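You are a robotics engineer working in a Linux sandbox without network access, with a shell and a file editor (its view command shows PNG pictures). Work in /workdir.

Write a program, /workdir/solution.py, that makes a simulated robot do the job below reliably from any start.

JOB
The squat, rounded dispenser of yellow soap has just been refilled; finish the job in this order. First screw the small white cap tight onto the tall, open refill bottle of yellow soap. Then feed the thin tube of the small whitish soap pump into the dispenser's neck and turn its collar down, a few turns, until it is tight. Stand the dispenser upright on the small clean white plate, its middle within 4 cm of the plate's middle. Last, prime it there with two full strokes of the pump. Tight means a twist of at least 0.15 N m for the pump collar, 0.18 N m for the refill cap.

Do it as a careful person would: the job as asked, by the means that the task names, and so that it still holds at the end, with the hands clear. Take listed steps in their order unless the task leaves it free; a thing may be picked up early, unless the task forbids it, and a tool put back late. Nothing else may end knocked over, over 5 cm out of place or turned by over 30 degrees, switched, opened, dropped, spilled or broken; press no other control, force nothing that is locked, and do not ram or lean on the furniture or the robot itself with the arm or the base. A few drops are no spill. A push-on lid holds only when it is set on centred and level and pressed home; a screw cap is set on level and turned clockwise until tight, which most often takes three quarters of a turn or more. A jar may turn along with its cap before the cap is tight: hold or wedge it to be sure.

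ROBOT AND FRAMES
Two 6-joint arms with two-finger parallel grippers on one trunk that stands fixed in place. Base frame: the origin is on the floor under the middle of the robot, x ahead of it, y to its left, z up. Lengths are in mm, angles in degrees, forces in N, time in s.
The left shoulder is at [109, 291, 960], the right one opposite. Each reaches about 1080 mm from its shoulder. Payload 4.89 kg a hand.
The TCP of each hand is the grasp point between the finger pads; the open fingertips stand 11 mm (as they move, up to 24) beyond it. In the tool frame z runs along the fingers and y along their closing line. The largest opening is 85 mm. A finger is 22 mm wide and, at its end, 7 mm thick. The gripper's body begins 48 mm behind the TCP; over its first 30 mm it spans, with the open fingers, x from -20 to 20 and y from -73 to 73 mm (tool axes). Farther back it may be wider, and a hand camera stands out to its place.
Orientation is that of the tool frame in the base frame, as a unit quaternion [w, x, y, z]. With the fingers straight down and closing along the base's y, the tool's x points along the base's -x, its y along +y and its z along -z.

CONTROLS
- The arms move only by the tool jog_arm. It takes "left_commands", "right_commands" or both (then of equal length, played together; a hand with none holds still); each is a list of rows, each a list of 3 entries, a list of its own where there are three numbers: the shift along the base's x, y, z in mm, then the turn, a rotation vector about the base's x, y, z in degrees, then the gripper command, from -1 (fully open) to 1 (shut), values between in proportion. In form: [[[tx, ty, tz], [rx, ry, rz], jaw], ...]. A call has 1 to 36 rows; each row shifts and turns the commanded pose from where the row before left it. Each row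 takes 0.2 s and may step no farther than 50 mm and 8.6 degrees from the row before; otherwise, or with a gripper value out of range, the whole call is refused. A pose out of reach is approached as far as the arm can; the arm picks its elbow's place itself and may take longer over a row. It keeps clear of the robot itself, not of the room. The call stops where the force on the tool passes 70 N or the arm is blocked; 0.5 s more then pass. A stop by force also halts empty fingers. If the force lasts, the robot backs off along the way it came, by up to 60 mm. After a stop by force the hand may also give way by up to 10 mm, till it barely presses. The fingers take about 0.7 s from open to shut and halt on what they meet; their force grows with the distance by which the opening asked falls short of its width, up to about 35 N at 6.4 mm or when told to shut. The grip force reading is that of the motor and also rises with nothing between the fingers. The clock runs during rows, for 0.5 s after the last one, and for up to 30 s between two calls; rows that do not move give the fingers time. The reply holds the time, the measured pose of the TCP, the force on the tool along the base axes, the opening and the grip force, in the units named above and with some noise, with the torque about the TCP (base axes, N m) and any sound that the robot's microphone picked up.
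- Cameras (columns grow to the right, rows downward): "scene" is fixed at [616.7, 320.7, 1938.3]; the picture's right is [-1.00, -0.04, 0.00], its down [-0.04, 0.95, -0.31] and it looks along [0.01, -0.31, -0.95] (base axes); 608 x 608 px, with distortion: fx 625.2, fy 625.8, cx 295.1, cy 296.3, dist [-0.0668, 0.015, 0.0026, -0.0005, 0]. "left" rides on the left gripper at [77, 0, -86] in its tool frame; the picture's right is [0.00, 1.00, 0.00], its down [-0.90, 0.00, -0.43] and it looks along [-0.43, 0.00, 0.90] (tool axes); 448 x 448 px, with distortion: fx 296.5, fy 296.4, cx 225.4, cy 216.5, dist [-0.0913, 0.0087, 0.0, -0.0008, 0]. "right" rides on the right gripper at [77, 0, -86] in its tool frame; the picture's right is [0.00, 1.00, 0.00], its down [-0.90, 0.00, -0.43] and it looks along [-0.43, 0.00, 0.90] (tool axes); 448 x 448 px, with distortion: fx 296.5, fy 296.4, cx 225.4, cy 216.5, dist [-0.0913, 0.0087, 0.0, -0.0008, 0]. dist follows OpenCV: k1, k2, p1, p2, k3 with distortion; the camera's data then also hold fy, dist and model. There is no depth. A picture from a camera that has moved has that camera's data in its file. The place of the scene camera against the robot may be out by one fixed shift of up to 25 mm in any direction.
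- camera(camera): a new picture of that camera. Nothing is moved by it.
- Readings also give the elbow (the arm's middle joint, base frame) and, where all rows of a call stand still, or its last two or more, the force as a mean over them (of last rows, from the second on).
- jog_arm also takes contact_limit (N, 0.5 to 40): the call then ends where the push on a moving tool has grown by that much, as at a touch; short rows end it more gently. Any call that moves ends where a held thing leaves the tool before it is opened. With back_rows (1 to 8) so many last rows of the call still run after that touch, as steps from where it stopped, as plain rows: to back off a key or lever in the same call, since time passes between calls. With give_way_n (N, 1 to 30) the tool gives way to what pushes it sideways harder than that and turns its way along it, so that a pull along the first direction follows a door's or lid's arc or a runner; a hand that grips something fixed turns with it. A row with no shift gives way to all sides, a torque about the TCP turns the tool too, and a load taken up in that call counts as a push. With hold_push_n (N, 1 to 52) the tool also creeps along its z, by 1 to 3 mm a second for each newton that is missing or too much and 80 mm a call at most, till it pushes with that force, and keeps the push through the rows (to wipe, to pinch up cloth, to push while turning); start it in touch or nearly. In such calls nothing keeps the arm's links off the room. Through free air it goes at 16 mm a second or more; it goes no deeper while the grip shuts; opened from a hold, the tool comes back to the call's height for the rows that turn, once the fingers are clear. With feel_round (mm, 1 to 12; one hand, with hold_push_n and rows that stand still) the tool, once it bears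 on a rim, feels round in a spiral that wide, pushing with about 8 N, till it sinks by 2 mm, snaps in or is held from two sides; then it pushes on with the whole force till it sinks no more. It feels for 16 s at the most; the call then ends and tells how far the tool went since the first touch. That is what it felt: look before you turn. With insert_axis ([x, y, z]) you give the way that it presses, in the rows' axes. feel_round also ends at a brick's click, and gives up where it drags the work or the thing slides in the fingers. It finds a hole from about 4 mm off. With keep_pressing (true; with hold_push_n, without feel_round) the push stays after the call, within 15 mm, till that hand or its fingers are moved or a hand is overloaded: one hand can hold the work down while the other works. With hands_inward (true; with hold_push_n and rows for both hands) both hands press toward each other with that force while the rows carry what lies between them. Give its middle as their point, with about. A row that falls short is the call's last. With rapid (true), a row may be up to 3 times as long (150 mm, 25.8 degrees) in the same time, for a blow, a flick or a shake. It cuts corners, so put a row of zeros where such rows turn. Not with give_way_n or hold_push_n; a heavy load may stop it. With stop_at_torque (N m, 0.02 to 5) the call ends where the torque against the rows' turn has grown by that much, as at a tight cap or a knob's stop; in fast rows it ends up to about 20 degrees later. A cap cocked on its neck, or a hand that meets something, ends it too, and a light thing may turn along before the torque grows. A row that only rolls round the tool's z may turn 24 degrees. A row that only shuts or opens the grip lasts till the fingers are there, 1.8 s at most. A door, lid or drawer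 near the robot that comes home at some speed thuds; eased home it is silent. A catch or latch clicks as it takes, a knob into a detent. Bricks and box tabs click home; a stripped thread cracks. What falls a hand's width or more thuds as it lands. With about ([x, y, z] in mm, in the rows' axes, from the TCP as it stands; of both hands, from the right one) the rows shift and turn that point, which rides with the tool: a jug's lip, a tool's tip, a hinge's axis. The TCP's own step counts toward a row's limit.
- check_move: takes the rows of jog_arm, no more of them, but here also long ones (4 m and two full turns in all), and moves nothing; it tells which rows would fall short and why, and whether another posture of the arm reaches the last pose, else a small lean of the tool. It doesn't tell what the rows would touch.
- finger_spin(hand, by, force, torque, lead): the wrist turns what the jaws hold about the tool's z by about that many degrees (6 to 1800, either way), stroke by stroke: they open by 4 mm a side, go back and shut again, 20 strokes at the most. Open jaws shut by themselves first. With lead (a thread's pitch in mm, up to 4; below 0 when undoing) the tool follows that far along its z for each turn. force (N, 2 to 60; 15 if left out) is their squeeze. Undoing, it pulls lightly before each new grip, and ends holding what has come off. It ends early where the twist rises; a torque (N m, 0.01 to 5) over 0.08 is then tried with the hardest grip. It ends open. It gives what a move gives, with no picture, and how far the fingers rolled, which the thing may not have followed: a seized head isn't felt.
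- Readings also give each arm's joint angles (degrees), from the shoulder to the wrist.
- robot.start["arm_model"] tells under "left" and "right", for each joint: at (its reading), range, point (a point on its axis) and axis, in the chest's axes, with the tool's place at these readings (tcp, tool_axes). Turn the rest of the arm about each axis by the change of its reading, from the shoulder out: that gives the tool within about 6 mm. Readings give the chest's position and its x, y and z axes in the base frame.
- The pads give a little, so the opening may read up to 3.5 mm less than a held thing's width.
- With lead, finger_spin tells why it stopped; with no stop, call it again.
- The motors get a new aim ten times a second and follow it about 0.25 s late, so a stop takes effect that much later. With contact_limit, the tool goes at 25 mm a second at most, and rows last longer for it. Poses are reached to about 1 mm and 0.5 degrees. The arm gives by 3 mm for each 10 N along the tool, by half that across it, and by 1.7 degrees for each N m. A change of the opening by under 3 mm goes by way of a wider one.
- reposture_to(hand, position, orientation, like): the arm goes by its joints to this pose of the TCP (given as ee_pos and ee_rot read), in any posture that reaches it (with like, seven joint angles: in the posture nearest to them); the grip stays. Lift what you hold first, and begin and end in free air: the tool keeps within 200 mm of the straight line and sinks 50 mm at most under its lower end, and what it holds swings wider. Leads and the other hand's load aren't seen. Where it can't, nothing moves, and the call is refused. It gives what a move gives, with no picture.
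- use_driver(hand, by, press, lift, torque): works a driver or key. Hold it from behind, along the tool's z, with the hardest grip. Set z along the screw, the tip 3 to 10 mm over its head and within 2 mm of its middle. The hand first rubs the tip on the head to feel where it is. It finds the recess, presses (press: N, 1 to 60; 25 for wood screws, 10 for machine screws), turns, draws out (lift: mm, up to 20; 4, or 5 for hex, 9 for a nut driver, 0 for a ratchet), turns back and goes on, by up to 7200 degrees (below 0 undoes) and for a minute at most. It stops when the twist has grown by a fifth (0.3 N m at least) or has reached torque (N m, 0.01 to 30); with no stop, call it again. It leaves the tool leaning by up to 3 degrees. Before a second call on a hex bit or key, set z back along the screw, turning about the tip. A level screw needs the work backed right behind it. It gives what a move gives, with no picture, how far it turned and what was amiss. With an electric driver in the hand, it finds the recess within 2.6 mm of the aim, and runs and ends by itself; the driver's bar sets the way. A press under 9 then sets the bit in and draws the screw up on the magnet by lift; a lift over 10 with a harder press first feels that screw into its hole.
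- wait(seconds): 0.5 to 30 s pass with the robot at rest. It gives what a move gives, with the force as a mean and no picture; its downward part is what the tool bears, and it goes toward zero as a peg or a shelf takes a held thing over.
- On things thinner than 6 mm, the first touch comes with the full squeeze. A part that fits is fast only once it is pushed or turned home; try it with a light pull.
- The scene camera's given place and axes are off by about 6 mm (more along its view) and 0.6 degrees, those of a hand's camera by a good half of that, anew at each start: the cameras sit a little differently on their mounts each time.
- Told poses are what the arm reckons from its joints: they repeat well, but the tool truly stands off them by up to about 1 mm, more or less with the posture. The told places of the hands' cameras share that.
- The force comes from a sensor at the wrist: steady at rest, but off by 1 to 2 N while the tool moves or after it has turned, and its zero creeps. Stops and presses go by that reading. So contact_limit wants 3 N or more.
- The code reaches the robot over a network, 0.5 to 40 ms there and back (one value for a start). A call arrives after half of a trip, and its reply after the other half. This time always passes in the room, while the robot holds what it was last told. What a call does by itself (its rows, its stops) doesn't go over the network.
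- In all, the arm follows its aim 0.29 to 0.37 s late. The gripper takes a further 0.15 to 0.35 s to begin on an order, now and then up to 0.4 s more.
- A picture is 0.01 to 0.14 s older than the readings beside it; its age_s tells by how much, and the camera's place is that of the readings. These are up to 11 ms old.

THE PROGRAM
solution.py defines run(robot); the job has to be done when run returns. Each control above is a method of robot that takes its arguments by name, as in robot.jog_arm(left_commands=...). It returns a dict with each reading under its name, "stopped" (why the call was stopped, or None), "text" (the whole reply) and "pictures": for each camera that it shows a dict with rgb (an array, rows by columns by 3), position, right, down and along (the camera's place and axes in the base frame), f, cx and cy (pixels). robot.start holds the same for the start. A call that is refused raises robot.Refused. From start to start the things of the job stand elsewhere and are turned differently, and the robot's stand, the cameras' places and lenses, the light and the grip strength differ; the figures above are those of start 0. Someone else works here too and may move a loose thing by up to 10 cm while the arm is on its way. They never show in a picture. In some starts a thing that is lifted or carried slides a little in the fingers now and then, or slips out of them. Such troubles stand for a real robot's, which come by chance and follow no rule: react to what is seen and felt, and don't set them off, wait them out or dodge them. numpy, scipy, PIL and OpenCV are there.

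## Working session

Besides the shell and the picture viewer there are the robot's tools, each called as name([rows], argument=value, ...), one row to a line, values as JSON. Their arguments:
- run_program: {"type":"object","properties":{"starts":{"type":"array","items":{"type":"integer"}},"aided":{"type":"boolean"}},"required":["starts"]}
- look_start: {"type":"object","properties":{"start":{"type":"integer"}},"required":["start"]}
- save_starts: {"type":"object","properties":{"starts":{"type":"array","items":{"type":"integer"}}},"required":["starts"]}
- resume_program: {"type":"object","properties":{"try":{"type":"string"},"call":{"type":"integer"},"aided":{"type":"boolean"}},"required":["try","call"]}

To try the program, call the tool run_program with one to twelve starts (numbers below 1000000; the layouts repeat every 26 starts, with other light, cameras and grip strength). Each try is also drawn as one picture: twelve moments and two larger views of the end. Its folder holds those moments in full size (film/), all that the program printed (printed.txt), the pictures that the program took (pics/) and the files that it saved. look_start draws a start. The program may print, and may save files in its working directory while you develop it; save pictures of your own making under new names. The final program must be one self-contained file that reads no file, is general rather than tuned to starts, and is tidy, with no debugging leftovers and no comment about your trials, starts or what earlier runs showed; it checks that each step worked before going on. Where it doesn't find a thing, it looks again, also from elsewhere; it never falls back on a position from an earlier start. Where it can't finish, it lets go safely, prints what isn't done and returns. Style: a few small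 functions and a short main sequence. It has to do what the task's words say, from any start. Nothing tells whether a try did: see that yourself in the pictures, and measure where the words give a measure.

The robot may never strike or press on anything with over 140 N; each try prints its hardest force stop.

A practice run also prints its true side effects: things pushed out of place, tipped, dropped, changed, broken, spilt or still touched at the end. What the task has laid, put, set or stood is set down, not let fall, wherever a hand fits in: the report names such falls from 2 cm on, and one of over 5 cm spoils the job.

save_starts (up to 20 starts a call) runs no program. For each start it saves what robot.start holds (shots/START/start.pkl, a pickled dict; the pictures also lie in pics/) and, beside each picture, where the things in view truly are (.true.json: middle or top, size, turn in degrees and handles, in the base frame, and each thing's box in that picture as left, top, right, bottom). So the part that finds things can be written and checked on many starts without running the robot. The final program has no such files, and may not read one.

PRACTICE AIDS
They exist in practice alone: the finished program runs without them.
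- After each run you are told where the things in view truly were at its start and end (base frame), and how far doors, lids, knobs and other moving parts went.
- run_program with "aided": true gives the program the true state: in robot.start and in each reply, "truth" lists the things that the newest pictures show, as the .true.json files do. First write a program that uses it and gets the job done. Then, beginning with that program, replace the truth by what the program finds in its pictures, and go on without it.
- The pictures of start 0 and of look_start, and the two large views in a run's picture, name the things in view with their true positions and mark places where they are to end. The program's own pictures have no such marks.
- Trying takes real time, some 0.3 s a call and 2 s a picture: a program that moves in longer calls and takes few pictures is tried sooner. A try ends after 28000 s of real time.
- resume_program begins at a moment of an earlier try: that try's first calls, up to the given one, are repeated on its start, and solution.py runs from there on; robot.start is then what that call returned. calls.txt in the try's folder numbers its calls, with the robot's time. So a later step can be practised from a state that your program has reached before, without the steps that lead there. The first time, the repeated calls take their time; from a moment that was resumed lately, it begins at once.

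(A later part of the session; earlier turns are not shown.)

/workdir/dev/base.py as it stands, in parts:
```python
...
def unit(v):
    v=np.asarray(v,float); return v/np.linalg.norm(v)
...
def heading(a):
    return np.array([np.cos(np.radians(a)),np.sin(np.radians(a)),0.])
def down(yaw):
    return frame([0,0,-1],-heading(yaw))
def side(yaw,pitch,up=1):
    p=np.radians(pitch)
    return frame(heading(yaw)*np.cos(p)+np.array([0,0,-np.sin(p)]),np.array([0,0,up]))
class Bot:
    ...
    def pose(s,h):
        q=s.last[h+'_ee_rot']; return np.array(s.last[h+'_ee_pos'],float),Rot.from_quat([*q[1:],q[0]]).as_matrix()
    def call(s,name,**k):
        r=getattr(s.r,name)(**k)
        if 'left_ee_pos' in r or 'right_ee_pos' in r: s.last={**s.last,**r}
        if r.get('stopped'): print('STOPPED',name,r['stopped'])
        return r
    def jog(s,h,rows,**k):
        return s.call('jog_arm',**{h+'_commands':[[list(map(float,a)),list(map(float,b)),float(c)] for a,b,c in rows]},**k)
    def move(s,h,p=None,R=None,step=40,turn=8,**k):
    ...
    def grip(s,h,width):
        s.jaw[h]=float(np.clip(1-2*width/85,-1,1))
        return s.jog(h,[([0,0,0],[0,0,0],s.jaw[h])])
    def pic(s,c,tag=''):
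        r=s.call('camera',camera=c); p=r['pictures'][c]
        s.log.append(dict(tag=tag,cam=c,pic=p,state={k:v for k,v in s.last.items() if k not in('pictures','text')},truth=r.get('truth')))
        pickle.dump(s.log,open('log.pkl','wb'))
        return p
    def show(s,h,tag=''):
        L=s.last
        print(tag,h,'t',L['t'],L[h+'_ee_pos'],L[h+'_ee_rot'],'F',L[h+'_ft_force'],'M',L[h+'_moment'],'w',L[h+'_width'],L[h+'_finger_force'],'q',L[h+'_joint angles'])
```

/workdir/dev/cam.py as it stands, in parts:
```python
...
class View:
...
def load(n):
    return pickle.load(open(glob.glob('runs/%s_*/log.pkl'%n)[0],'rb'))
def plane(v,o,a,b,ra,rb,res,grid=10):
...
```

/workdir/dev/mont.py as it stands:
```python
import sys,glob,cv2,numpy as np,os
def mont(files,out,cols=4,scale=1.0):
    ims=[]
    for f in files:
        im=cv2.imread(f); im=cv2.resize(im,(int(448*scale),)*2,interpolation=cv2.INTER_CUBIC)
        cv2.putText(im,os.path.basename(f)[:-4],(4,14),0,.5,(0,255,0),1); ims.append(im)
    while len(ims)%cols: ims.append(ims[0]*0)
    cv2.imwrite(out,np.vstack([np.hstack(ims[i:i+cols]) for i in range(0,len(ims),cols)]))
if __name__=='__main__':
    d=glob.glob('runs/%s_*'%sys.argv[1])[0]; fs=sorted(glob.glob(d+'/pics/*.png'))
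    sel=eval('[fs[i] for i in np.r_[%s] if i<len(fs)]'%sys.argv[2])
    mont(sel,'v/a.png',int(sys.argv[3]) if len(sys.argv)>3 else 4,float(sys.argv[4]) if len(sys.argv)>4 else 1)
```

View /workdir/v/a.png

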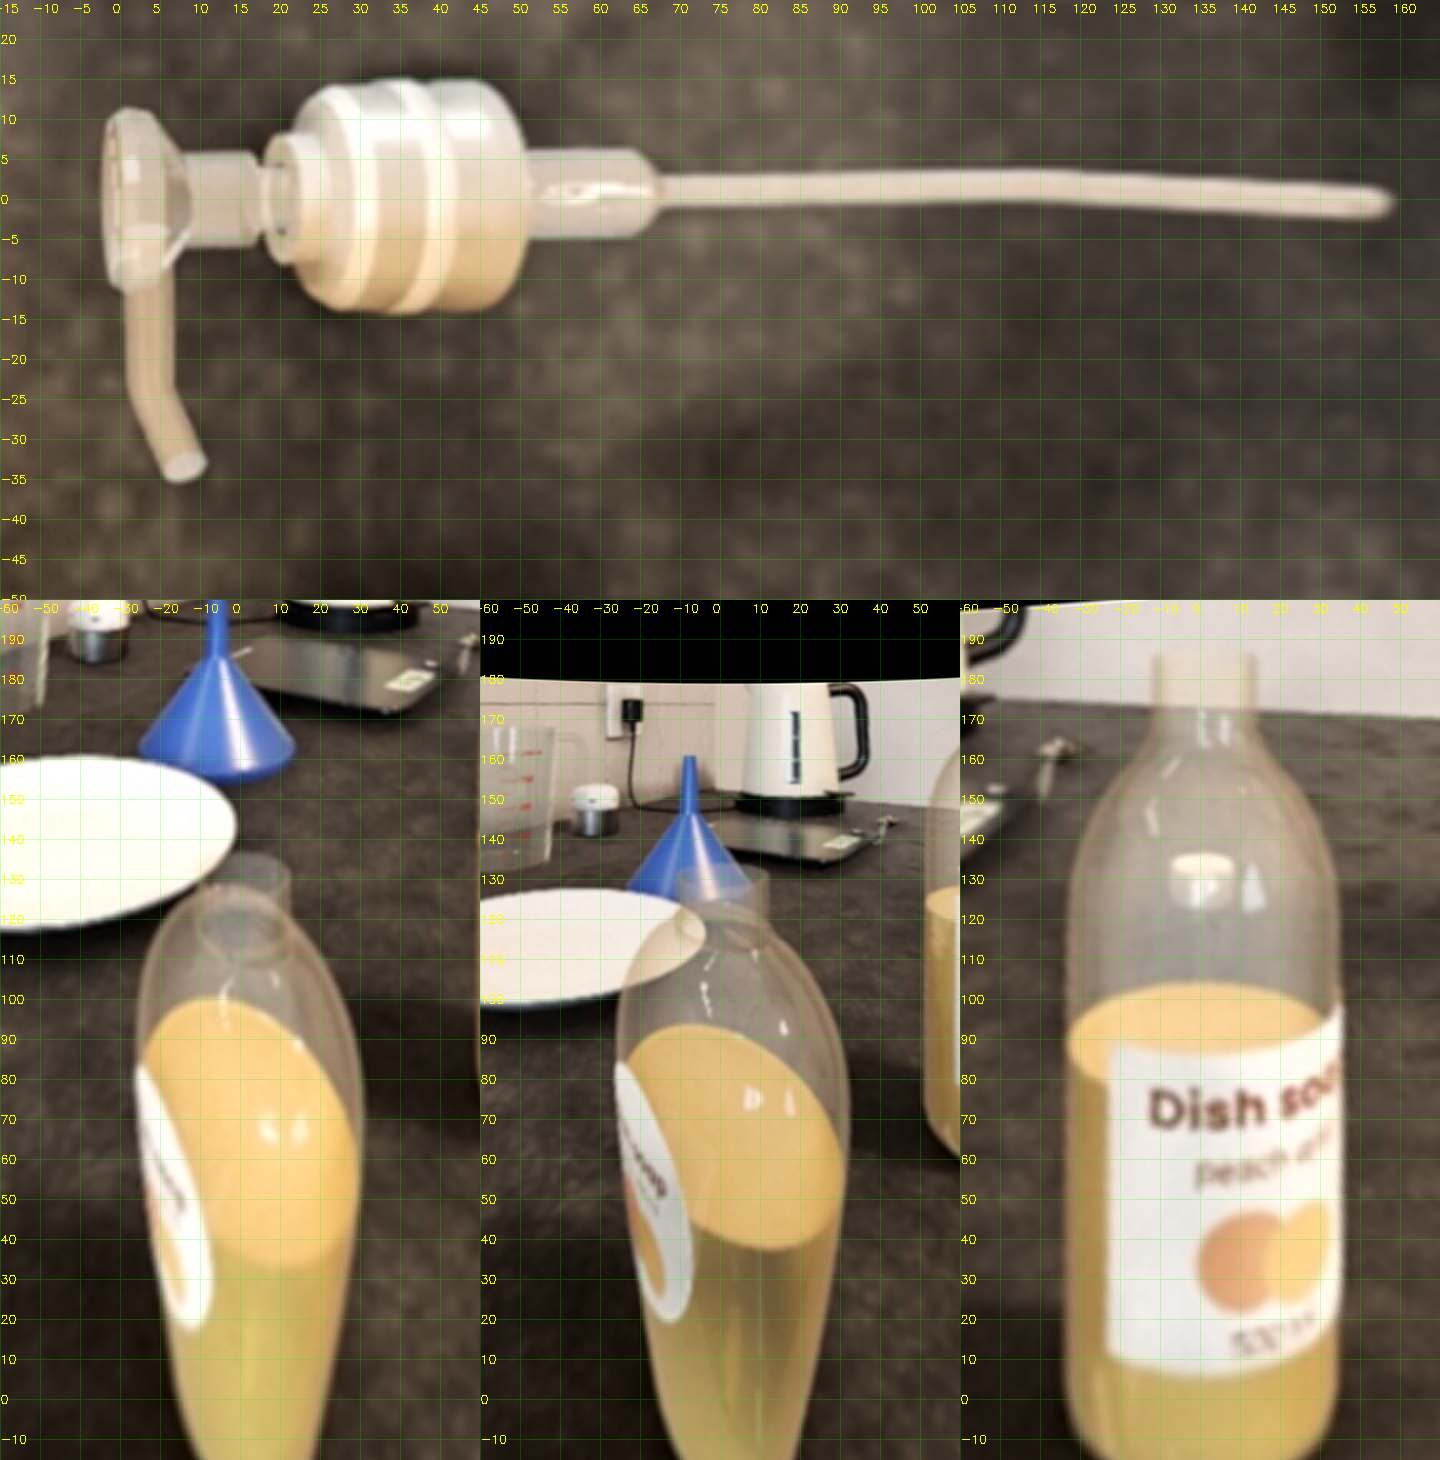

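```bash
cd /workdir && cat > dev/kin.py <<'EOF'
UP=np.array([0,0,1.])
def ik(h,p,R):
    M=np.array([1,1 if h=='left' else -1,1.])
    tz,tx=R[:,2]*M,R[:,0]*M
    c=np.asarray(p,float)*M-242*tz-[60,420,960]
    psi=np.arctan2(c[1],c[0])+np.arcsin(min(1,134/np.hypot(c[0],c[1])))
    u=np.array([np.cos(psi),np.sin(psi),0]); n=np.cross(UP,u)
    l=unit(np.cross(tz,n)); a,b=(c-100*l)@u,(c-100*l)[2]
    k=(a*a+b*b-425**2-392**2)/(2*425*392)
    j4=np.arccos(np.clip(k,-1,1)); j2=np.arctan2(a,b)-np.arctan2(392*np.sin(j4),425+392*np.cos(j4))
    phi=np.arctan2(-l[2],l@u)
    return np.degrees([-psi,j2,j4,j2+j4-phi,np.arccos(-tz@n),np.arctan2(np.cross(l,tx)@tz,-l@tx)]).round(1)
EOF
cat > dev/e2.py <<'EOF'
def T(b,cam='scene'):
    b.pic(cam)
    for t in b.log[-1]['truth']:
        if any(k in t['name'] for k in('cap','bottle','pump','disp')): print('   ',t)
def run(robot):
    b=Bot(robot)
    b.move('right',[560,-150,1150],down(0))
    b.move('left',[560,130,1270],side(-90,12)); b.show('left')
    b.pic('left','hand'); b.call('wait',seconds=1); b.show('left'); b.pic('left','hand')
    b.move('right',None,down(90)); b.show('right'); b.call('wait',seconds=1); b.show('right'); b.pic('left','hand')
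    b.call('wait',seconds=10); b.show('right')
    for w in (66,48,30,0):
        b.grip('right',w); b.show('right',w); b.pic('left','hand')
    b.grip('right',55)
    b.move('right',None,down(170))
    for i in range(10):
        b.jog('right',[([0,0,0],[0,0,-15],b.jaw['right'])]*2); b.show('right','roll'); b.call('wait',seconds=1); b.show('right','  wait')
    for i in range(5):
        b.jog('right',[([0,0,0],[0,0,15],b.jaw['right'])]*4); b.call('wait',seconds=1); b.show('right','  wait')
    r=b.jog('right',[([0,0,0],[0,0,-10],b.jaw['right'])]*17,stop_at_torque=.1); print(r['text'])
    b.move('left',[500,200,1250],down(0))
    b.move('right',[730,-300,1000],down(0)); b.move('right',[730,-300,926],down(0),step=15)
    r=b.grip('right',0); b.show('right','cap')
    b.move('right',[730,-300,1150],down(0),step=25); b.show('right','cap'); T(b,'right')
    R=side(-15,25,-1); p=np.array([709,-61,1000.])-4*heading(-15)
    b.move('left',p-100*R[:,2],R); b.show('left'); print(ik('left',*b.pose('left')),ik('right',*b.pose('right')))
    b.pic('left')
    b.move('left',p,R,step=15); b.grip('left',0); b.show('left'); T(b,'left')
    b.move('right',[709,-61,1150],down(90)); T(b,'right')
    b.move('right',[709,-61,1120],down(180)); T(b,'right'); b.show('right')
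    r=b.move('right',[709,-61,1090],down(180),step=1.5,contact_limit=4); print(r['text']); T(b,'right')
    b.call('wait',seconds=1); b.show('right'); b.show('left')
    for i in range(10):
        r=b.jog('right',[([0,0,0],[0,0,-6],1)]*5,hold_push_n=4,stop_at_torque=.25); b.call('wait',seconds=.5); b.show('right'); b.show('left','     ')
        if r['stopped']: break
    print(r['text']); T(b,'right')
EOF
cat dev/base.py dev/kin.py dev/e2.py > solution.py; python3 -c "
from solution import *
print(ik('left',[620,400,1050],side(-60,20)),ik('right',[600,-200,1100],side(60,30)))
print(ik('left',[560,130,1270],side(-90,12)),ik('left',[709,-61,1000],side(-15,25,-1)),ik('right',[709,-61,1150],down(180)),ik('right',[560,-150,1150],down(170)),ik('right',[560,-150,1150],down(-130)))"
```

```text
[-37.8   5.4 117.9 102.8  21.4  68.1] [-12.8  -0.6 122.9 149.4  34.2 121.8]
[-9.4  1.8 88.7 53.1 15.2 51.6] [ 31.4  39.6  94.9 198.6 104.9   7.1] [  18.5   35.5   41.8   77.3   90.  -161.5] [  14.7    8.2   80.2   88.3   90.  -155.3] [ 14.7   8.2  80.2  88.3  90.  144.7]
```

run_program(starts=[1], aided=true)

```text
start 1: the program ran to its end; ended at 128 s after 89 calls; force stops 0; side effects: soap refill is still touched; soap refill/cap is still touched; picture: runs/004_start1/film.png
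truly, at the start (base frame, mm): soap refill bottle middle [709.0, -61.0, 993.0], turned 40.0 degrees; soap dispenser middle [716.0, 92.0, 965.0], turned -39.0 degrees; side plate top [927.0, 40.0, 906.0], turned -177.0 degrees; soap pump middle [703.0, 301.0, 912.0], slid to -0.0 (shut 0.0, open 11.0)
truly, at the end (base frame, mm): soap refill bottle middle [709.0, -60.0, 993.0], turned 41.0 degrees; soap dispenser middle [716.0, 92.0, 965.0], turned -39.0 degrees; side plate top [927.0, 40.0, 906.0], turned -177.0 degrees; soap pump middle [703.0, 301.0, 912.0], slid to -0.0 (shut 0.0, open 11.0); refill cap middle [709.0, -60.0, 1081.0], turned 151.0 degrees; side plate middle [927.0, 40.0, 910.0], turned -177.0 degrees; funnel middle [955.0, -165.0, 962.0], turned -90.0 degrees; pump collar middle [785.0, 308.0, 914.0], turned -89.0 degrees; kitchen scale tare button middle [879.0, -405.0, 919.0], slid to -0.0 (shut 0.0, open 2.0); kitchen scale middle [965.0, -350.0, 909.0], turned -90.0 degrees
truly, parts that move: soap pump slides from 0 (shut) to 11 (open) mm: -0 at the start, -0 to -0 on the way, -0 at the end; kitchen scale tare button slides from 0 (shut) to 2 (open) mm: -0 at the start, -0 to -0 on the way, -0 at the end; top right drawer unit drawer slides from 0 (shut) to 575 (open) mm: 0 at the start, 0 to 0 on the way, 0 at the end; kettle switch turns from 0 (shut) to 14 (open) degrees: 0 at the start, 0 to 0 on the way, 0 at the end; second right drawer unit drawer slides from 0 (shut) to 575 (open) mm: 0 at the start, 0 to 0 on the way, 0 at the end
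123.3 [709.0, -60.8, 1099.1] [0.002, 0.498, 0.867, 0.001] F [5.8, 4.2, 3.9] M [-0.02, 1.0, -0.02] w 32.6 40.6 q [18.6, 34.0, 0.0, 51.8, 86.1, 90.0, 78.3]
      left t 123.3 [705.7, -59.1, 999.8] [0.534, 0.11, 0.835, -0.071] F [0.6, -2.6, 3.5] M [0.33, 0.46, -0.03] w 66.3 40.5 q [31.4, 39.3, 0.0, 95.7, 199.3, 104.7, 7.0]
 right t 125.9 [708.8, -60.9, 1098.9] [0.001, 0.705, 0.709, 0.001] F [6.1, 5.6, 3.5] M [-0.17, 1.1, -0.05] w 32.6 40.3 q [18.6, 34.1, 0.0, 51.7, 86.0, 90.1, 108.3]
      left t 125.9 [705.7, -59.1, 999.8] [0.533, 0.11, 0.836, -0.071] F [0.3, -2.5, 3.7] M [0.3, 0.47, -0.02] w 66.3 40.0 q [31.4, 39.3, 0.0, 95.7, 199.3, 104.7, 7.0]
 right t 128.5 [708.6, -60.8, 1098.7] [0.0, 0.864, 0.503, 0.001] F [6.6, 5.2, 5.8] M [-0.07, 1.25, -0.04] w 32.6 41.1 q [18.6, 34.1, 0.0, 51.8, 85.9, 90.0, 138.2]
      left t 128.5 [705.7, -59.1, 999.8] [0.533, 0.11, 0.836, -0.071] F [0.3, -3.1, 3.7] M [0.34, 0.45, 0.05] w 66.3 40.2 q [31.4, 39.3, 0.0, 95.7, 199.3, 104.7, 7.0]
t: 127.5
left_ee_pos: [705.7, -59.1, 999.8]
left_ee_rot: [0.533, 0.11, 0.836, -0.071]
left_ft_force: [0.2, -3.1, 3.6]
left_moment: [0.33, 0.42, 0.02]
left_width: 66.3
left_finger_force: 40.3
left_joint angles: [31.4, 39.3, 0.0, 95.7, 199.3, 104.7, 7.0]
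left_elbow: [286.2, 274.2, 1289.1]
right_ee_pos: [708.6, -60.8, 1098.7]
right_ee_rot: [0.0, 0.864, 0.503, 0.001]
right_ft_force: [6.6, 5.4, 6.1]
right_moment: [-0.11, 1.26, -0.05]
right_width: 32.6
right_finger_force: 40.9
right_joint angles: [18.6, 34.1, 0.0, 51.7, 85.9, 90.0, 138.2]
right_elbow: [284.0, -338.0, 1312.1]
right joints allow a turn about the tool's z of: [30.0, -310.0]
chest position: [0.1, -0.1, 960.1]
chest axes: [[1.0, 0.0, 0.0002], [0.0, 1.0, 0.0], [-0.0002, 0.0, 1.0]]
    {'name': 'soap refill bottle', 'centre': [709.0, -60.0, 993.0], 'size': [67.0, 66.0, 186.0], 'yaw': 41.0, 'tilt': 0, 'foot_top_z': [900.0, 1086.0]}
    {'name': 'soap dispenser', 'centre': [716.0, 92.0, 965.0], 'size': [91.0, 48.0, 131.0], 'yaw': -39.0, 'tilt': 0, 'foot_top_z': [900.0, 1031.0]}
    {'name': 'soap pump', 'centre': [703.0, 301.0, 912.0], 'handles': [[697.0, 306.0, 914.0]], 'moves': 'slides', 'axis': [1.0, 0.02, 0.0], 'now': -0.0, 'shut_open': [0.0, 11.0]}
    {'name': 'refill cap', 'centre': [709.0, -60.0, 1081.0], 'size': [33.0, 33.0, 18.0], 'yaw': 151.0, 'tilt': 0, 'foot_top_z': [1072.0, 1090.0]}
    {'name': 'pump collar', 'centre': [785.0, 308.0, 914.0], 'size': [29.0, 29.0, 128.0], 'yaw': -89.0, 'tilt': 90, 'foot_top_z': [894.0, 934.0]}
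```

```bash
cd /workdir && grep -v "^left_\|^right_\|^chest\|dispenser\|pump" runs/004_start1/printed.txt | sed -E 's/q \[.*, ([-0-9.]+)\]/j7 \1/; s/\] \[[-0-9., ]+\] F/] F/' | cut -c1-170; python3 dev/mont.py 004 4:10,11,13,14 3 1.1
```

```text
 left t 5.4 [560.5, 130.0, 1270.2] F [-0.9, 1.4, -1.6] M [-0.43, 0.01, 0.17] w 85.3 0.0 j7 51.0
 left t 6.9 [560.3, 130.0, 1270.2] F [-0.6, 1.4, -1.9] M [-0.46, 0.01, 0.13] w 85.3 0.0 j7 51.0
 right t 9.9 [559.6, -150.2, 1150.0] F [-2.7, -1.3, 2.0] M [0.02, -0.4, 0.02] w 85.3 0.0 j7 -75.6
 right t 11.4 [559.6, -150.2, 1150.0] F [-2.9, -1.3, 1.4] M [0.02, -0.44, 0.02] w 85.3 0.1 j7 -75.4
 right t 22.0 [559.6, -150.2, 1150.0] F [-2.9, -0.8, 1.4] M [-0.04, -0.45, 0.01] w 85.3 0.0 j7 -75.4
66 right t 23.2 [559.6, -150.2, 1150.0] F [-2.5, -1.2, 1.4] M [0.02, -0.39, 0.03] w 66.3 0.1 j7 -75.4
48 right t 24.6 [559.6, -150.2, 1150.0] F [-2.8, -1.5, 1.9] M [0.06, -0.43, 0.03] w 47.9 0.0 j7 -75.4
30 right t 25.8 [559.6, -150.2, 1150.0] F [-2.7, -0.9, 1.4] M [-0.02, -0.41, 0.03] w 29.9 0.2 j7 -75.4
0 right t 27.2 [559.6, -150.2, 1150.0] F [-2.5, -0.3, 1.9] M [-0.09, -0.39, 0.02] w 0.0 30.4 j7 -75.4
roll right t 32.4 [560.0, -149.8, 1150.1] F [-3.6, -1.7, 1.4] M [0.06, -0.55, 0.06] w 54.7 0.0 j7 -124.9
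  wait right t 33.9 [559.9, -150.1, 1149.9] F [-3.2, -1.3, 1.5] M [-0.01, -0.48, 0.04] w 54.7 0.0 j7 -125.2
roll right t 34.9 [559.9, -150.1, 1149.9] F [-2.5, -1.3, 2.3] M [0.01, -0.38, 0.05] w 54.7 0.1 j7 -94.7
  wait right t 36.4 [559.9, -150.1, 1149.9] F [-2.6, -0.6, 1.8] M [-0.1, -0.38, 0.04] w 54.7 0.2 j7 -94.9
roll right t 37.5 [559.9, -150.1, 1149.9] F [-2.7, -0.7, 1.2] M [-0.02, -0.39, 0.03] w 54.7 0.1 j7 -64.8
  wait right t 39.0 [559.8, -150.1, 1149.9] F [-2.7, -1.1, 1.2] M [0.04, -0.4, 0.03] w 54.7 0.2 j7 -65.0
roll right t 40.0 [559.8, -150.1, 1150.0] F [-1.4, -0.5, 0.6] M [-0.02, -0.22, 0.01] w 54.7 0.0 j7 -34.8
  wait right t 41.5 [559.8, -150.1, 1150.0] F [-1.6, -1.0, 0.8] M [0.04, -0.25, 0.02] w 54.7 0.1 j7 -35.0
roll right t 42.5 [559.7, -150.1, 1150.1] F [-0.4, -0.6, 0.7] M [0.06, -0.05, -0.01] w 54.7 0.0 j7 -4.8
  wait right t 44.0 [559.8, -150.1, 1150.0] F [-0.8, -0.7, 0.3] M [0.06, -0.11, -0.02] w 54.7 0.1 j7 -5.0
roll right t 45.0 [559.7, -150.1, 1150.1] F [0.5, 0.7, 0.0] M [-0.08, 0.09, 0.01] w 54.7 0.0 j7 24.9
  wait right t 46.5 [559.7, -150.1, 1150.1] F [0.2, -0.1, 0.5] M [0.03, 0.05, 0.0] w 54.7 0.0 j7 24.9
roll right t 47.5 [559.7, -150.1, 1150.2] F [1.7, 0.4, 0.0] M [0.0, 0.3, -0.05] w 54.7 0.0 j7 55.1
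  wait right t 49.0 [559.7, -150.1, 1150.2] F [1.2, 0.8, -0.3] M [-0.05, 0.21, -0.04] w 54.7 0.1 j7 55.0
roll right t 50.0 [559.6, -150.0, 1150.3] F [2.9, 1.0, -0.7] M [-0.03, 0.48, -0.03] w 54.7 0.1 j7 85.2
  wait right t 51.5 [559.6, -150.0, 1150.3] F [2.4, 1.3, -1.0] M [-0.08, 0.41, -0.01] w 54.7 0.0 j7 84.9
roll right t 52.5 [559.6, -150.0, 1150.1] F [3.1, 1.0, -0.8] M [0.02, 0.51, -0.03] w 54.7 0.1 j7 115.1
  wait right t 54.0 [559.6, -150.0, 1150.1] F [3.5, 1.3, -0.7] M [-0.02, 0.55, -0.03] w 54.7 0.0 j7 114.9
roll right t 55.0 [559.5, -149.9, 1150.0] F [3.9, 2.0, -1.6] M [-0.11, 0.62, -0.03] w 54.7 0.1 j7 145.1
  wait right t 56.5 [559.5, -149.9, 1150.0] F [3.6, 1.8, -1.8] M [-0.09, 0.58, -0.04] w 54.7 0.0 j7 144.9
  wait right t 59.4 [559.5, -149.9, 1150.1] F [3.2, 1.4, -0.8] M [-0.08, 0.5, -0.01] w 54.7 0.1 j7 85.1
  wait right t 62.3 [559.5, -150.1, 1150.2] F [0.3, -0.2, 0.5] M [0.04, 0.06, -0.01] w 54.7 0.0 j7 24.9
  wait right t 65.2 [559.6, -150.7, 1150.2] F [-1.6, 0.4, 0.8] M [-0.11, -0.23, 0.04] w 54.7 0.0 j7 -35.2
  wait right t 68.1 [559.6, -150.6, 1150.2] F [-3.2, -0.7, 1.6] M [-0.06, -0.48, 0.04] w 54.7 0.0 j7 -95.2
  wait right t 71.0 [559.5, -150.5, 1150.2] F [-2.8, -0.6, 2.4] M [-0.14, -0.46, 0.05] w 54.7 0.1 j7 -155.2
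t: 75.0
right joints allow a turn about the tool's z of: [160.0, -190.0]
cap right t 83.7 [730.3, -300.0, 926.1] F [3.7, 0.8, -1.5] M [0.1, 0.6, -0.03] w 32.6 40.7 j7 -1.2
cap right t 86.0 [730.0, -300.0, 1149.6] F [2.9, 0.8, -3.1] M [0.11, 0.48, -0.05] w 32.6 41.1 j7 -1.1
    {'name': 'soap refill bottle', 'centre': [709.0, -61.0, 993.0], 'size': [67.0, 66.0, 186.0], 'yaw': 40.0, 'tilt': 0, 'foot_top_z': [900.0, 1086.0]}
    {'name': 'refill cap', 'centre': [729.0, -300.0, 1132.0], 'size': [33.0, 33.0, 18.0], 'yaw': -90.0, 'tilt': 0, 'foot_top_z': [1123.0, 1141.0]}
 left t 88.6 [617.0, -36.6, 1043.1] F [0.9, -0.8, 3.9] M [0.25, 0.58, 0.05] w 85.3 0.0 j7 8.4
[ 34.4  27.1 108.8 199.4 107.4   8.4] [-1.2 24.8 58.5 83.3 90.1 -1.1]
 left t 92.6 [705.6, -58.7, 999.6] F [0.4, -0.9, 3.8] M [0.35, 0.55, 0.11] w 66.3 41.0 j7 7.2
    {'name': 'soap refill bottle', 'centre': [709.0, -60.0, 993.0], 'size': [67.0, 66.0, 186.0], 'yaw': 41.0, 'tilt': 0, 'foot_top_z': [900.0, 1086.0]}
    {'name': 'refill cap', 'centre': [729.0, -300.0, 1133.0], 'size': [33.0, 33.0, 18.0], 'yaw': -90.0, 'tilt': 0, 'foot_top_z': [1124.0, 1142.0]}
    {'name': 'soap refill bottle', 'centre': [709.0, -60.0, 993.0], 'size': [67.0, 66.0, 186.0], 'yaw': 41.0, 'tilt': 0, 'foot_top_z': [900.0, 1086.0]}
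    {'name': 'refill cap', 'centre': [710.0, -62.0, 1132.0], 'size': [33.0, 33.0, 18.0], 'yaw': 0.0, 'tilt': 0, 'foot_top_z': [1123.0, 1141.0]}
    {'name': 'soap refill bottle', 'centre': [709.0, -60.0, 993.0], 'size': [67.0, 66.0, 186.0], 'yaw': 41.0, 'tilt': 0, 'foot_top_z': [900.0, 1086.0]}
    {'name': 'refill cap', 'centre': [710.0, -61.0, 1103.0], 'size': [33.0, 33.0, 18.0], 'yaw': 90.0, 'tilt': 0, 'foot_top_z': [1094.0, 1112.0]}
 right t 98.7 [709.2, -61.3, 1120.1] F [-0.8, -1.5, -0.4] M [0.21, -0.1, 0.01] w 32.6 41.2 j7 -161.7
STOPPED jog_arm stopped in row 9 (right hand): the force on the tool changed by as much as was asked; the commanded pose now lies on the row's line, as far along as the t
t: 101.0
right joints allow a turn about the tool's z of: [330.0, -10.0]
stopped in row 9 (right hand): the force on the tool changed by as much as was asked; the commanded pose now lies on the row's line, as far along as the tool got
    {'name': 'soap refill bottle', 'centre': [709.0, -60.0, 993.0], 'size': [67.0, 66.0, 186.0], 'yaw': 41.0, 'tilt': 0, 'foot_top_z': [900.0, 1086.0]}
    {'name': 'refill cap', 'centre': [710.0, -61.0, 1095.0], 'size': [33.0, 33.0, 18.0], 'yaw': 90.0, 'tilt': 0, 'foot_top_z': [1086.0, 1104.0]}
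 right t 102.5 [709.2, -60.9, 1112.4] F [0.2, 0.5, 0.1] M [-0.05, 0.02, 0.02] w 32.6 41.0 j7 -161.6
 left t 102.5 [705.6, -58.8, 999.6] F [0.4, -1.5, 3.5] M [0.36, 0.5, 0.15] w 66.3 39.9 j7 7.1
 right t 105.1 [709.2, -60.9, 1108.0] F [0.1, 2.3, 1.1] M [0.14, 0.1, 0.01] w 32.6 40.8 j7 -131.6
      left t 105.1 [705.7, -59.1, 999.6] F [0.7, -3.1, 4.0] M [0.45, 0.54, 0.09] w 66.3 40.5 j7 7.0
 right t 107.7 [709.7, -60.8, 1102.7] F [-0.2, 3.5, -0.1] M [-0.03, 0.1, -0.02] w 32.6 41.1 j7 -101.6
      left t 107.7 [705.7, -59.1, 999.6] F [0.9, -3.1, 4.2] M [0.43, 0.57, 0.08] w 66.3 40.3 j7 7.0
 right t 110.3 [709.1, -59.9, 1100.5] F [-1.1, 3.5, 3.7] M [0.16, 0.26, 0.01] w 32.6 40.3 j7 -71.5
      left t 110.3 [705.6, -59.2, 999.6] F [0.6, -3.4, 3.5] M [0.37, 0.46, 0.0] w 66.3 40.4 j7 7.0
 right t 112.9 [709.2, -60.1, 1100.3] F [1.3, 4.3, 3.5] M [-0.02, 0.46, -0.01] w 32.6 41.0 j7 -41.6
      left t 112.9 [705.7, -59.2, 999.9] F [1.0, -3.7, 3.5] M [0.39, 0.48, 0.02] w 66.3 40.2 j7 7.0
 right t 115.5 [709.7, -60.4, 1099.9] F [2.8, 4.8, 3.4] M [-0.02, 0.61, -0.01] w 32.6 40.1 j7 -11.8
      left t 115.5 [705.7, -59.3, 999.9] F [0.5, -3.9, 3.9] M [0.42, 0.49, 0.06] w 66.3 40.7 j7 7.0
 right t 118.1 [710.0, -60.6, 1099.7] F [3.6, 4.7, 2.3] M [0.0, 0.61, -0.03] w 32.6 40.9 j7 18.3
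      left t 118.1 [705.8, -59.2, 999.9] F [0.5, -3.7, 3.8] M [0.37, 0.51, 0.1] w 66.3 40.6 j7 7.1
 right t 120.7 [709.4, -60.7, 1099.4] F [5.1, 4.6, 4.7] M [-0.14, 0.87, -0.04] w 32.6 40.9 j7 48.5
      left t 120.7 [705.6, -59.1, 999.8] F [0.1, -3.1, 3.7] M [0.37, 0.46, 0.08] w 66.3 40.5 j7 7.0
 right t 123.3 [709.0, -60.8, 1099.1] F [5.8, 4.2, 3.9] M [-0.02, 1.0, -0.02] w 32.6 40.6 j7 78.3
      left t 123.3 [705.7, -59.1, 999.8] F [0.6, -2.6, 3.5] M [0.33, 0.46, -0.03] w 66.3 40.5 j7 7.0
 right t 125.9 [708.8, -60.9, 1098.9] F [6.1, 5.6, 3.5] M [-0.17, 1.1, -0.05] w 32.6 40.3 j7 108.3
      left t 125.9 [705.7, -59.1, 999.8] F [0.3, -2.5, 3.7] M [0.3, 0.47, -0.02] w 66.3 40.0 j7 7.0
 right t 128.5 [708.6, -60.8, 1098.7] F [6.6, 5.2, 5.8] M [-0.07, 1.25, -0.04] w 32.6 41.1 j7 138.2
      left t 128.5 [705.7, -59.1, 999.8] F [0.3, -3.1, 3.7] M [0.34, 0.45, 0.05] w 66.3 40.2 j7 7.0
t: 127.5
right joints allow a turn about the tool's z of: [30.0, -310.0]
    {'name': 'soap refill bottle', 'centre': [709.0, -60.0, 993.0], 'size': [67.0, 66.0, 186.0], 'yaw': 41.0, 'tilt': 0, 'foot_top_z': [900.0, 1086.0]}
    {'name': 'refill cap', 'centre': [709.0, -60.0, 1081.0], 'size': [33.0, 33.0, 18.0], 'yaw': 151.0, 'tilt': 0, 'foot_top_z': [1072.0, 1090.0]}
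```

View /workdir/v/a.png

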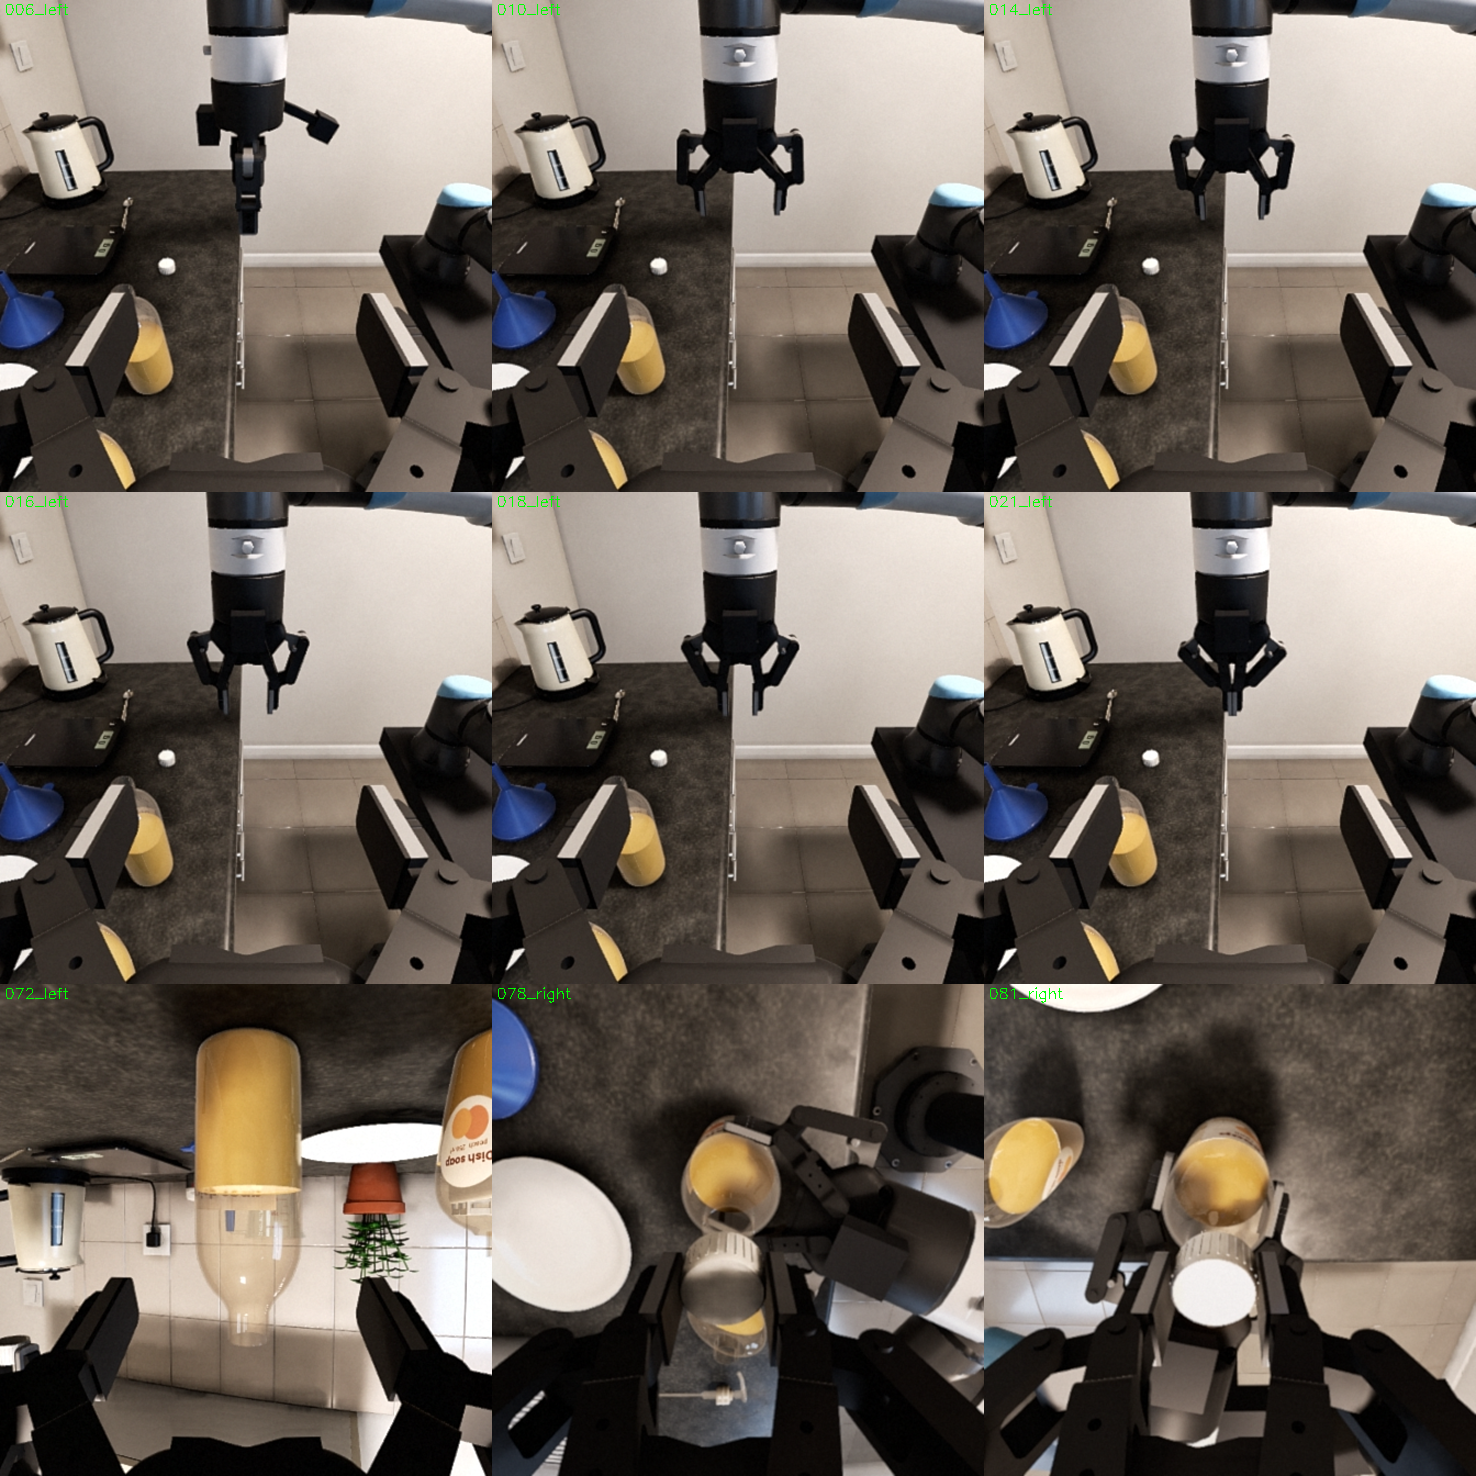

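```bash
cd /workdir && tail -2 runs/004_start1/calls.txt; cat > dev/t2.py <<'EOF'
import sys; sys.path.insert(0,'dev')
from cam import *
L=load('004')
for e in L:
    if e['cam']=='scene': continue
    h=e['cam'];q=e['state'][h+'_ee_rot'];R=Rot.from_quat([*q[1:],q[0]]).as_matrix();v=View(e['pic'])
    print(e['tag'],h,(v.o-e['state'][h+'_ee_pos'])@R,Rot.from_matrix(R.T@v.R).as_euler('xyz',degrees=True),e['pic']['age_s'])
ims=[]
for i in (1,2,5):
    v=View(L[i]['pic']); v.rgb=(255*(v.rgb/255)**.6).astype(np.uint8)
    ims.append(plane(v,[559.6,-150,1150],[-1,0,0],[0,0,1],(-90,110),(-50,200),.4,20))
cv2.imwrite('v/a.png',np.hstack(ims))
EOF
python3 dev/t2.py
cat >> dev/base.py <<'EOF'
    def sh(s,h,tag=''):
        L=s.last
        print(tag,h[0],L['t'],L[h+'_ee_pos'],'F',L[h+'_ft_force'],'M',L[h+'_moment'],'w',L[h+'_width'],L[h+'_finger_force'],'j7',L[h+'_joint angles'][-1])
def extra(r):
    print([l for l in r['text'].split('\n') if not l.startswith(('left_','right_','chest','t:'))])
def T(b,cam='scene',keys=('cap','bottle','pump','disp')):
    b.pic(cam)
    for t in b.log[-1]['truth']:
        if any(k in t['name'] for k in keys): print('   ',*[v for k,v in t.items() if k not in('size','moves','shut_open')])
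EOF
cat > dev/e3.py <<'EOF'
def run(robot):
    b=Bot(robot); Z=[0,0,0]
    for k in range(2):
        b.grip('right',60); b.sh('right','open'); T(b,'right',['cap','bottle'])
        b.jog('right',[(Z,[0,0,20],b.jaw['right'])]*15); b.sh('right','back')
        b.grip('right',0); b.sh('right','shut')
        r=b.jog('right',[([0,0,-3*8.3/360],[0,0,-8.3],1)]*36,stop_at_torque=.15); extra(r); b.sh('right'); T(b,'right',['cap','bottle'])
        if r['stopped']: break
    for i in range(16):
        r=b.jog('right',[(Z,[0,0,-2],1)]*2+[(Z,Z,1)]*3); b.sh('right'); b.sh('left','      '); extra(r)
        if i%4==3: T(b,'right',['cap','bottle'])
    b.grip('right',60); b.sh('right','open'); T(b,'right',['cap','bottle'])
EOF
cat dev/base.py dev/kin.py dev/e3.py > solution.py
```

```text
88 128.5 s wait
89 128.5 s camera
hand left [ 78.14  -0.06 -85.63] [-25.53  -0.    90.02] 0.097
hand left [ 78.24  -0.18 -85.65] [-25.53   0.06  90.07] 0.114
hand left [ 78.16  -0.18 -85.53] [-25.53   0.07  90.07] 0.113
hand left [ 78.16  -0.18 -85.53] [-25.53   0.07  90.07] 0.124
hand left [ 78.14  -0.18 -85.63] [-25.53   0.07  90.07] 0.098
hand left [ 78.16  -0.18 -85.53] [-25.53   0.07  90.07] 0.114
hand left [ 78.16  -0.18 -85.53] [-25.53   0.07  90.06] 0.098
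 right [ 76.07  -0.67 -84.85] [-25.58   0.04  90.08] 0.12
 left [ 75.85  -0.8  -86.37] [-25.44   0.01  90.03] 0.099
 left [ 75.68  -1.   -86.34] [-25.49  -0.01  90.03] 0.105
 right [ 77.62  -1.02 -85.09] [-25.44  -0.04  89.99] 0.111
 right [ 77.43   0.64 -84.86] [-25.38   0.01  90.05] 0.126
 right [ 77.63   0.69 -84.96] [-25.37   0.01  90.02] 0.127
 right [ 76.87   1.14 -84.77] [-25.47   0.05  90.07] 0.103
```

View /workdir/v/a.png

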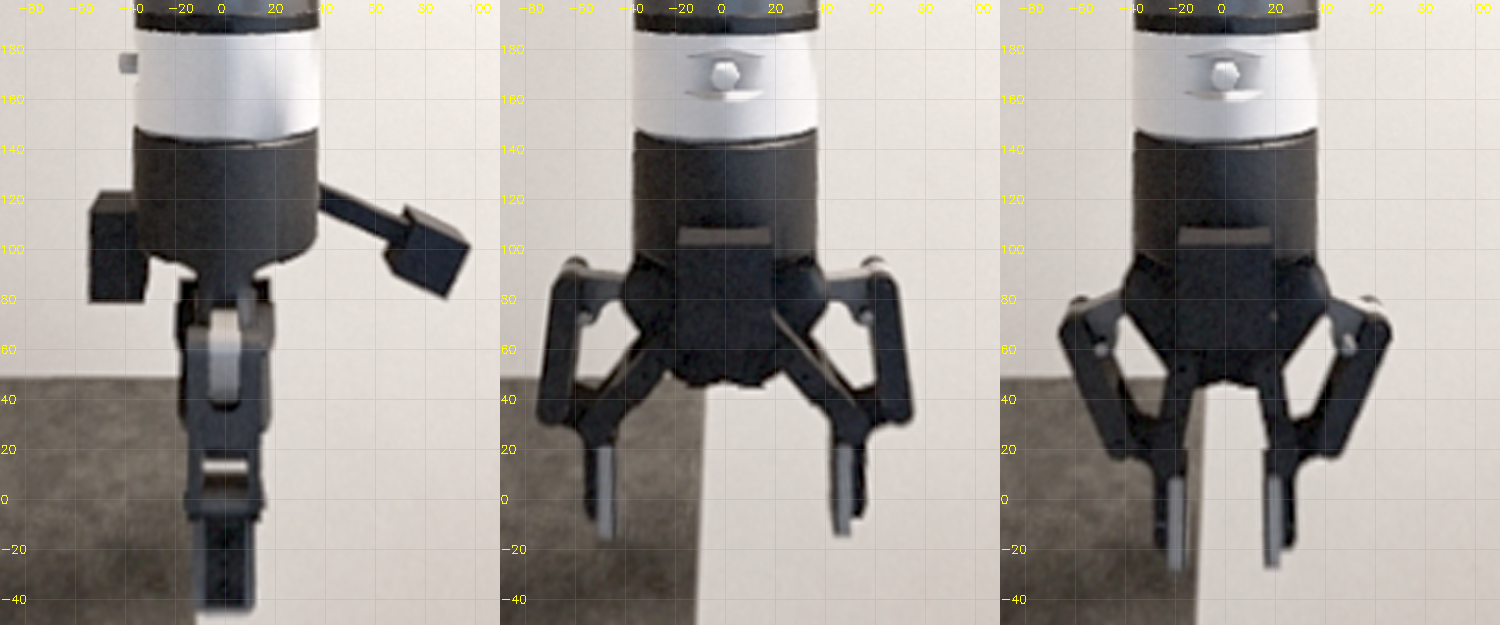

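resume_program(try="004_start1", call=89, aided=true)

```text
start 1: the program ran to its end; ended at 169 s after 28 calls; force stops 0; side effects: soap refill is still touched; picture: runs/005_start1/film.png
truly, at the start (base frame, mm): soap refill bottle middle [709.0, -61.0, 993.0], turned 40.0 degrees; soap dispenser middle [716.0, 92.0, 965.0], turned -39.0 degrees; side plate top [927.0, 40.0, 906.0], turned -177.0 degrees; soap pump middle [703.0, 301.0, 912.0], slid to -0.0 (shut 0.0, open 11.0)
truly, at the end (base frame, mm): soap refill bottle middle [710.0, -60.0, 993.0], turned 40.0 degrees; soap dispenser middle [716.0, 92.0, 965.0], turned -39.0 degrees; side plate top [927.0, 40.0, 906.0], turned -177.0 degrees; soap pump middle [703.0, 301.0, 912.0], slid to -0.0 (shut 0.0, open 11.0); refill cap middle [710.0, -60.0, 1080.0], turned -64.0 degrees; side plate middle [927.0, 40.0, 910.0], turned -177.0 degrees; funnel middle [955.0, -165.0, 962.0], turned -90.0 degrees; pump collar middle [785.0, 308.0, 914.0], turned -89.0 degrees; kitchen scale tare button middle [879.0, -405.0, 919.0], slid to -0.0 (shut 0.0, open 2.0); kitchen scale middle [965.0, -350.0, 909.0], turned -90.0 degrees; dishwasher program dial middle [598.0, 292.0, 777.0], turned to 0.0 degrees (shut 0.0, open 240.0); top right drawer unit drawer middle [870.0, -405.0, 768.0], slid to 0.0 (shut 0.0, open 575.0)
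truly, parts that move: soap pump slides from 0 (shut) to 11 (open) mm: -0 at the start, -0 to -0 on the way, -0 at the end; kitchen scale tare button slides from 0 (shut) to 2 (open) mm: -0 at the start, -0 to -0 on the way, -0 at the end; top right drawer unit drawer slides from 0 (shut) to 575 (open) mm: 0 at the start, 0 to 0 on the way, 0 at the end; second right drawer unit drawer slides from 0 (shut) to 575 (open) mm: 0 at the start, 0 to 0 on the way, 0 at the end; dishwasher program dial turns from 0 (shut) to 240 (open) degrees: 0 at the start, 0 to 0 on the way, 0 at the end
[-0.02, 0.74, 1.21] w 32.0 40.8 j7 74.3
       l 156.1 [706.1, -59.5, 999.9] F [2.0, 0.1, 3.9] M [0.29, 0.56, -1.26] w 66.3 40.2 j7 5.5
["right joints allow a turn about the tool's z of: [90.0, -250.0]"]
 r 157.7 [709.4, -60.4, 1093.6] F [4.5, 4.2, -2.7] M [-0.07, 0.86, 0.92] w 32.6 41.1 j7 78.9
       l 157.7 [705.9, -59.7, 999.7] F [1.3, -2.1, 4.2] M [0.41, 0.68, -0.92] w 66.3 40.3 j7 5.8
["right joints allow a turn about the tool's z of: [90.0, -250.0]"]
 r 159.3 [709.5, -60.5, 1093.4] F [6.0, 2.0, -3.8] M [-0.02, 0.85, 0.97] w 32.6 41.3 j7 82.9
       l 159.3 [705.8, -59.2, 999.6] F [0.8, -0.6, 3.8] M [0.3, 0.56, -0.96] w 66.3 40.5 j7 5.8
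["right joints allow a turn about the tool's z of: [90.0, -260.0]"]
 r 160.9 [709.2, -60.2, 1093.5] F [6.1, 3.9, -3.0] M [-0.15, 1.01, 0.69] w 32.6 40.8 j7 87.1
       l 160.9 [705.7, -59.7, 999.7] F [0.9, -2.4, 3.3] M [0.34, 0.52, -0.73] w 66.3 40.1 j7 6.0
["right joints allow a turn about the tool's z of: [80.0, -260.0]"]
    soap refill bottle [709.0, -61.0, 993.0] 39.0 0 [900.0, 1086.0]
    refill cap [710.0, -61.0, 1080.0] -66.0 0 [1071.0, 1089.0]
 r 162.5 [709.8, -60.6, 1093.5] F [5.4, 2.5, -4.0] M [-0.06, 0.77, 0.62] w 32.6 40.5 j7 91.2
       l 162.5 [705.9, -59.3, 999.7] F [0.3, -1.4, 4.1] M [0.27, 0.62, -0.57] w 66.3 40.7 j7 6.2
["right joints allow a turn about the tool's z of: [80.0, -260.0]"]
 r 164.1 [709.4, -59.9, 1093.7] F [5.6, 5.0, -3.2] M [-0.03, 0.95, 0.42] w 32.3 40.9 j7 95.6
       l 164.1 [705.8, -59.6, 999.7] F [0.6, -2.7, 4.0] M [0.34, 0.55, -0.44] w 66.3 40.5 j7 6.3
["right joints allow a turn about the tool's z of: [70.0, -270.0]"]
 r 165.7 [709.7, -60.3, 1093.7] F [6.0, 2.6, -2.9] M [-0.05, 0.93, 0.68] w 32.0 40.6 j7 99.1
       l 165.7 [706.0, -59.4, 999.7] F [1.7, -0.8, 3.8] M [0.27, 0.57, -0.73] w 66.3 40.3 j7 6.0
["right joints allow a turn about the tool's z of: [70.0, -270.0]"]
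 r 167.3 [709.5, -60.4, 1093.9] F [6.0, 5.1, -3.3] M [-0.07, 1.2, 1.08] w 32.0 40.5 j7 102.6
       l 167.3 [705.9, -59.7, 999.7] F [1.2, -2.1, 3.7] M [0.43, 0.47, -1.11] w 66.3 40.6 j7 5.4
["right joints allow a turn about the tool's z of: [70.0, -280.0]"]
    soap refill bottle [710.0, -61.0, 993.0] 38.0 0 [900.0, 1086.0]
    refill cap [710.0, -62.0, 1080.0] -68.0 0 [1071.0, 1089.0]
open r 168.7 [709.8, -60.7, 1093.7] F [6.2, 2.8, -3.2] M [-0.06, 0.99, -0.07] w 59.8 0.0 j7 104.7
    soap refill bottle [710.0, -60.0, 993.0] 40.0 0 [900.0, 1086.0]
    refill cap [710.0, -60.0, 1080.0] -64.0 0 [1071.0, 1089.0]
```

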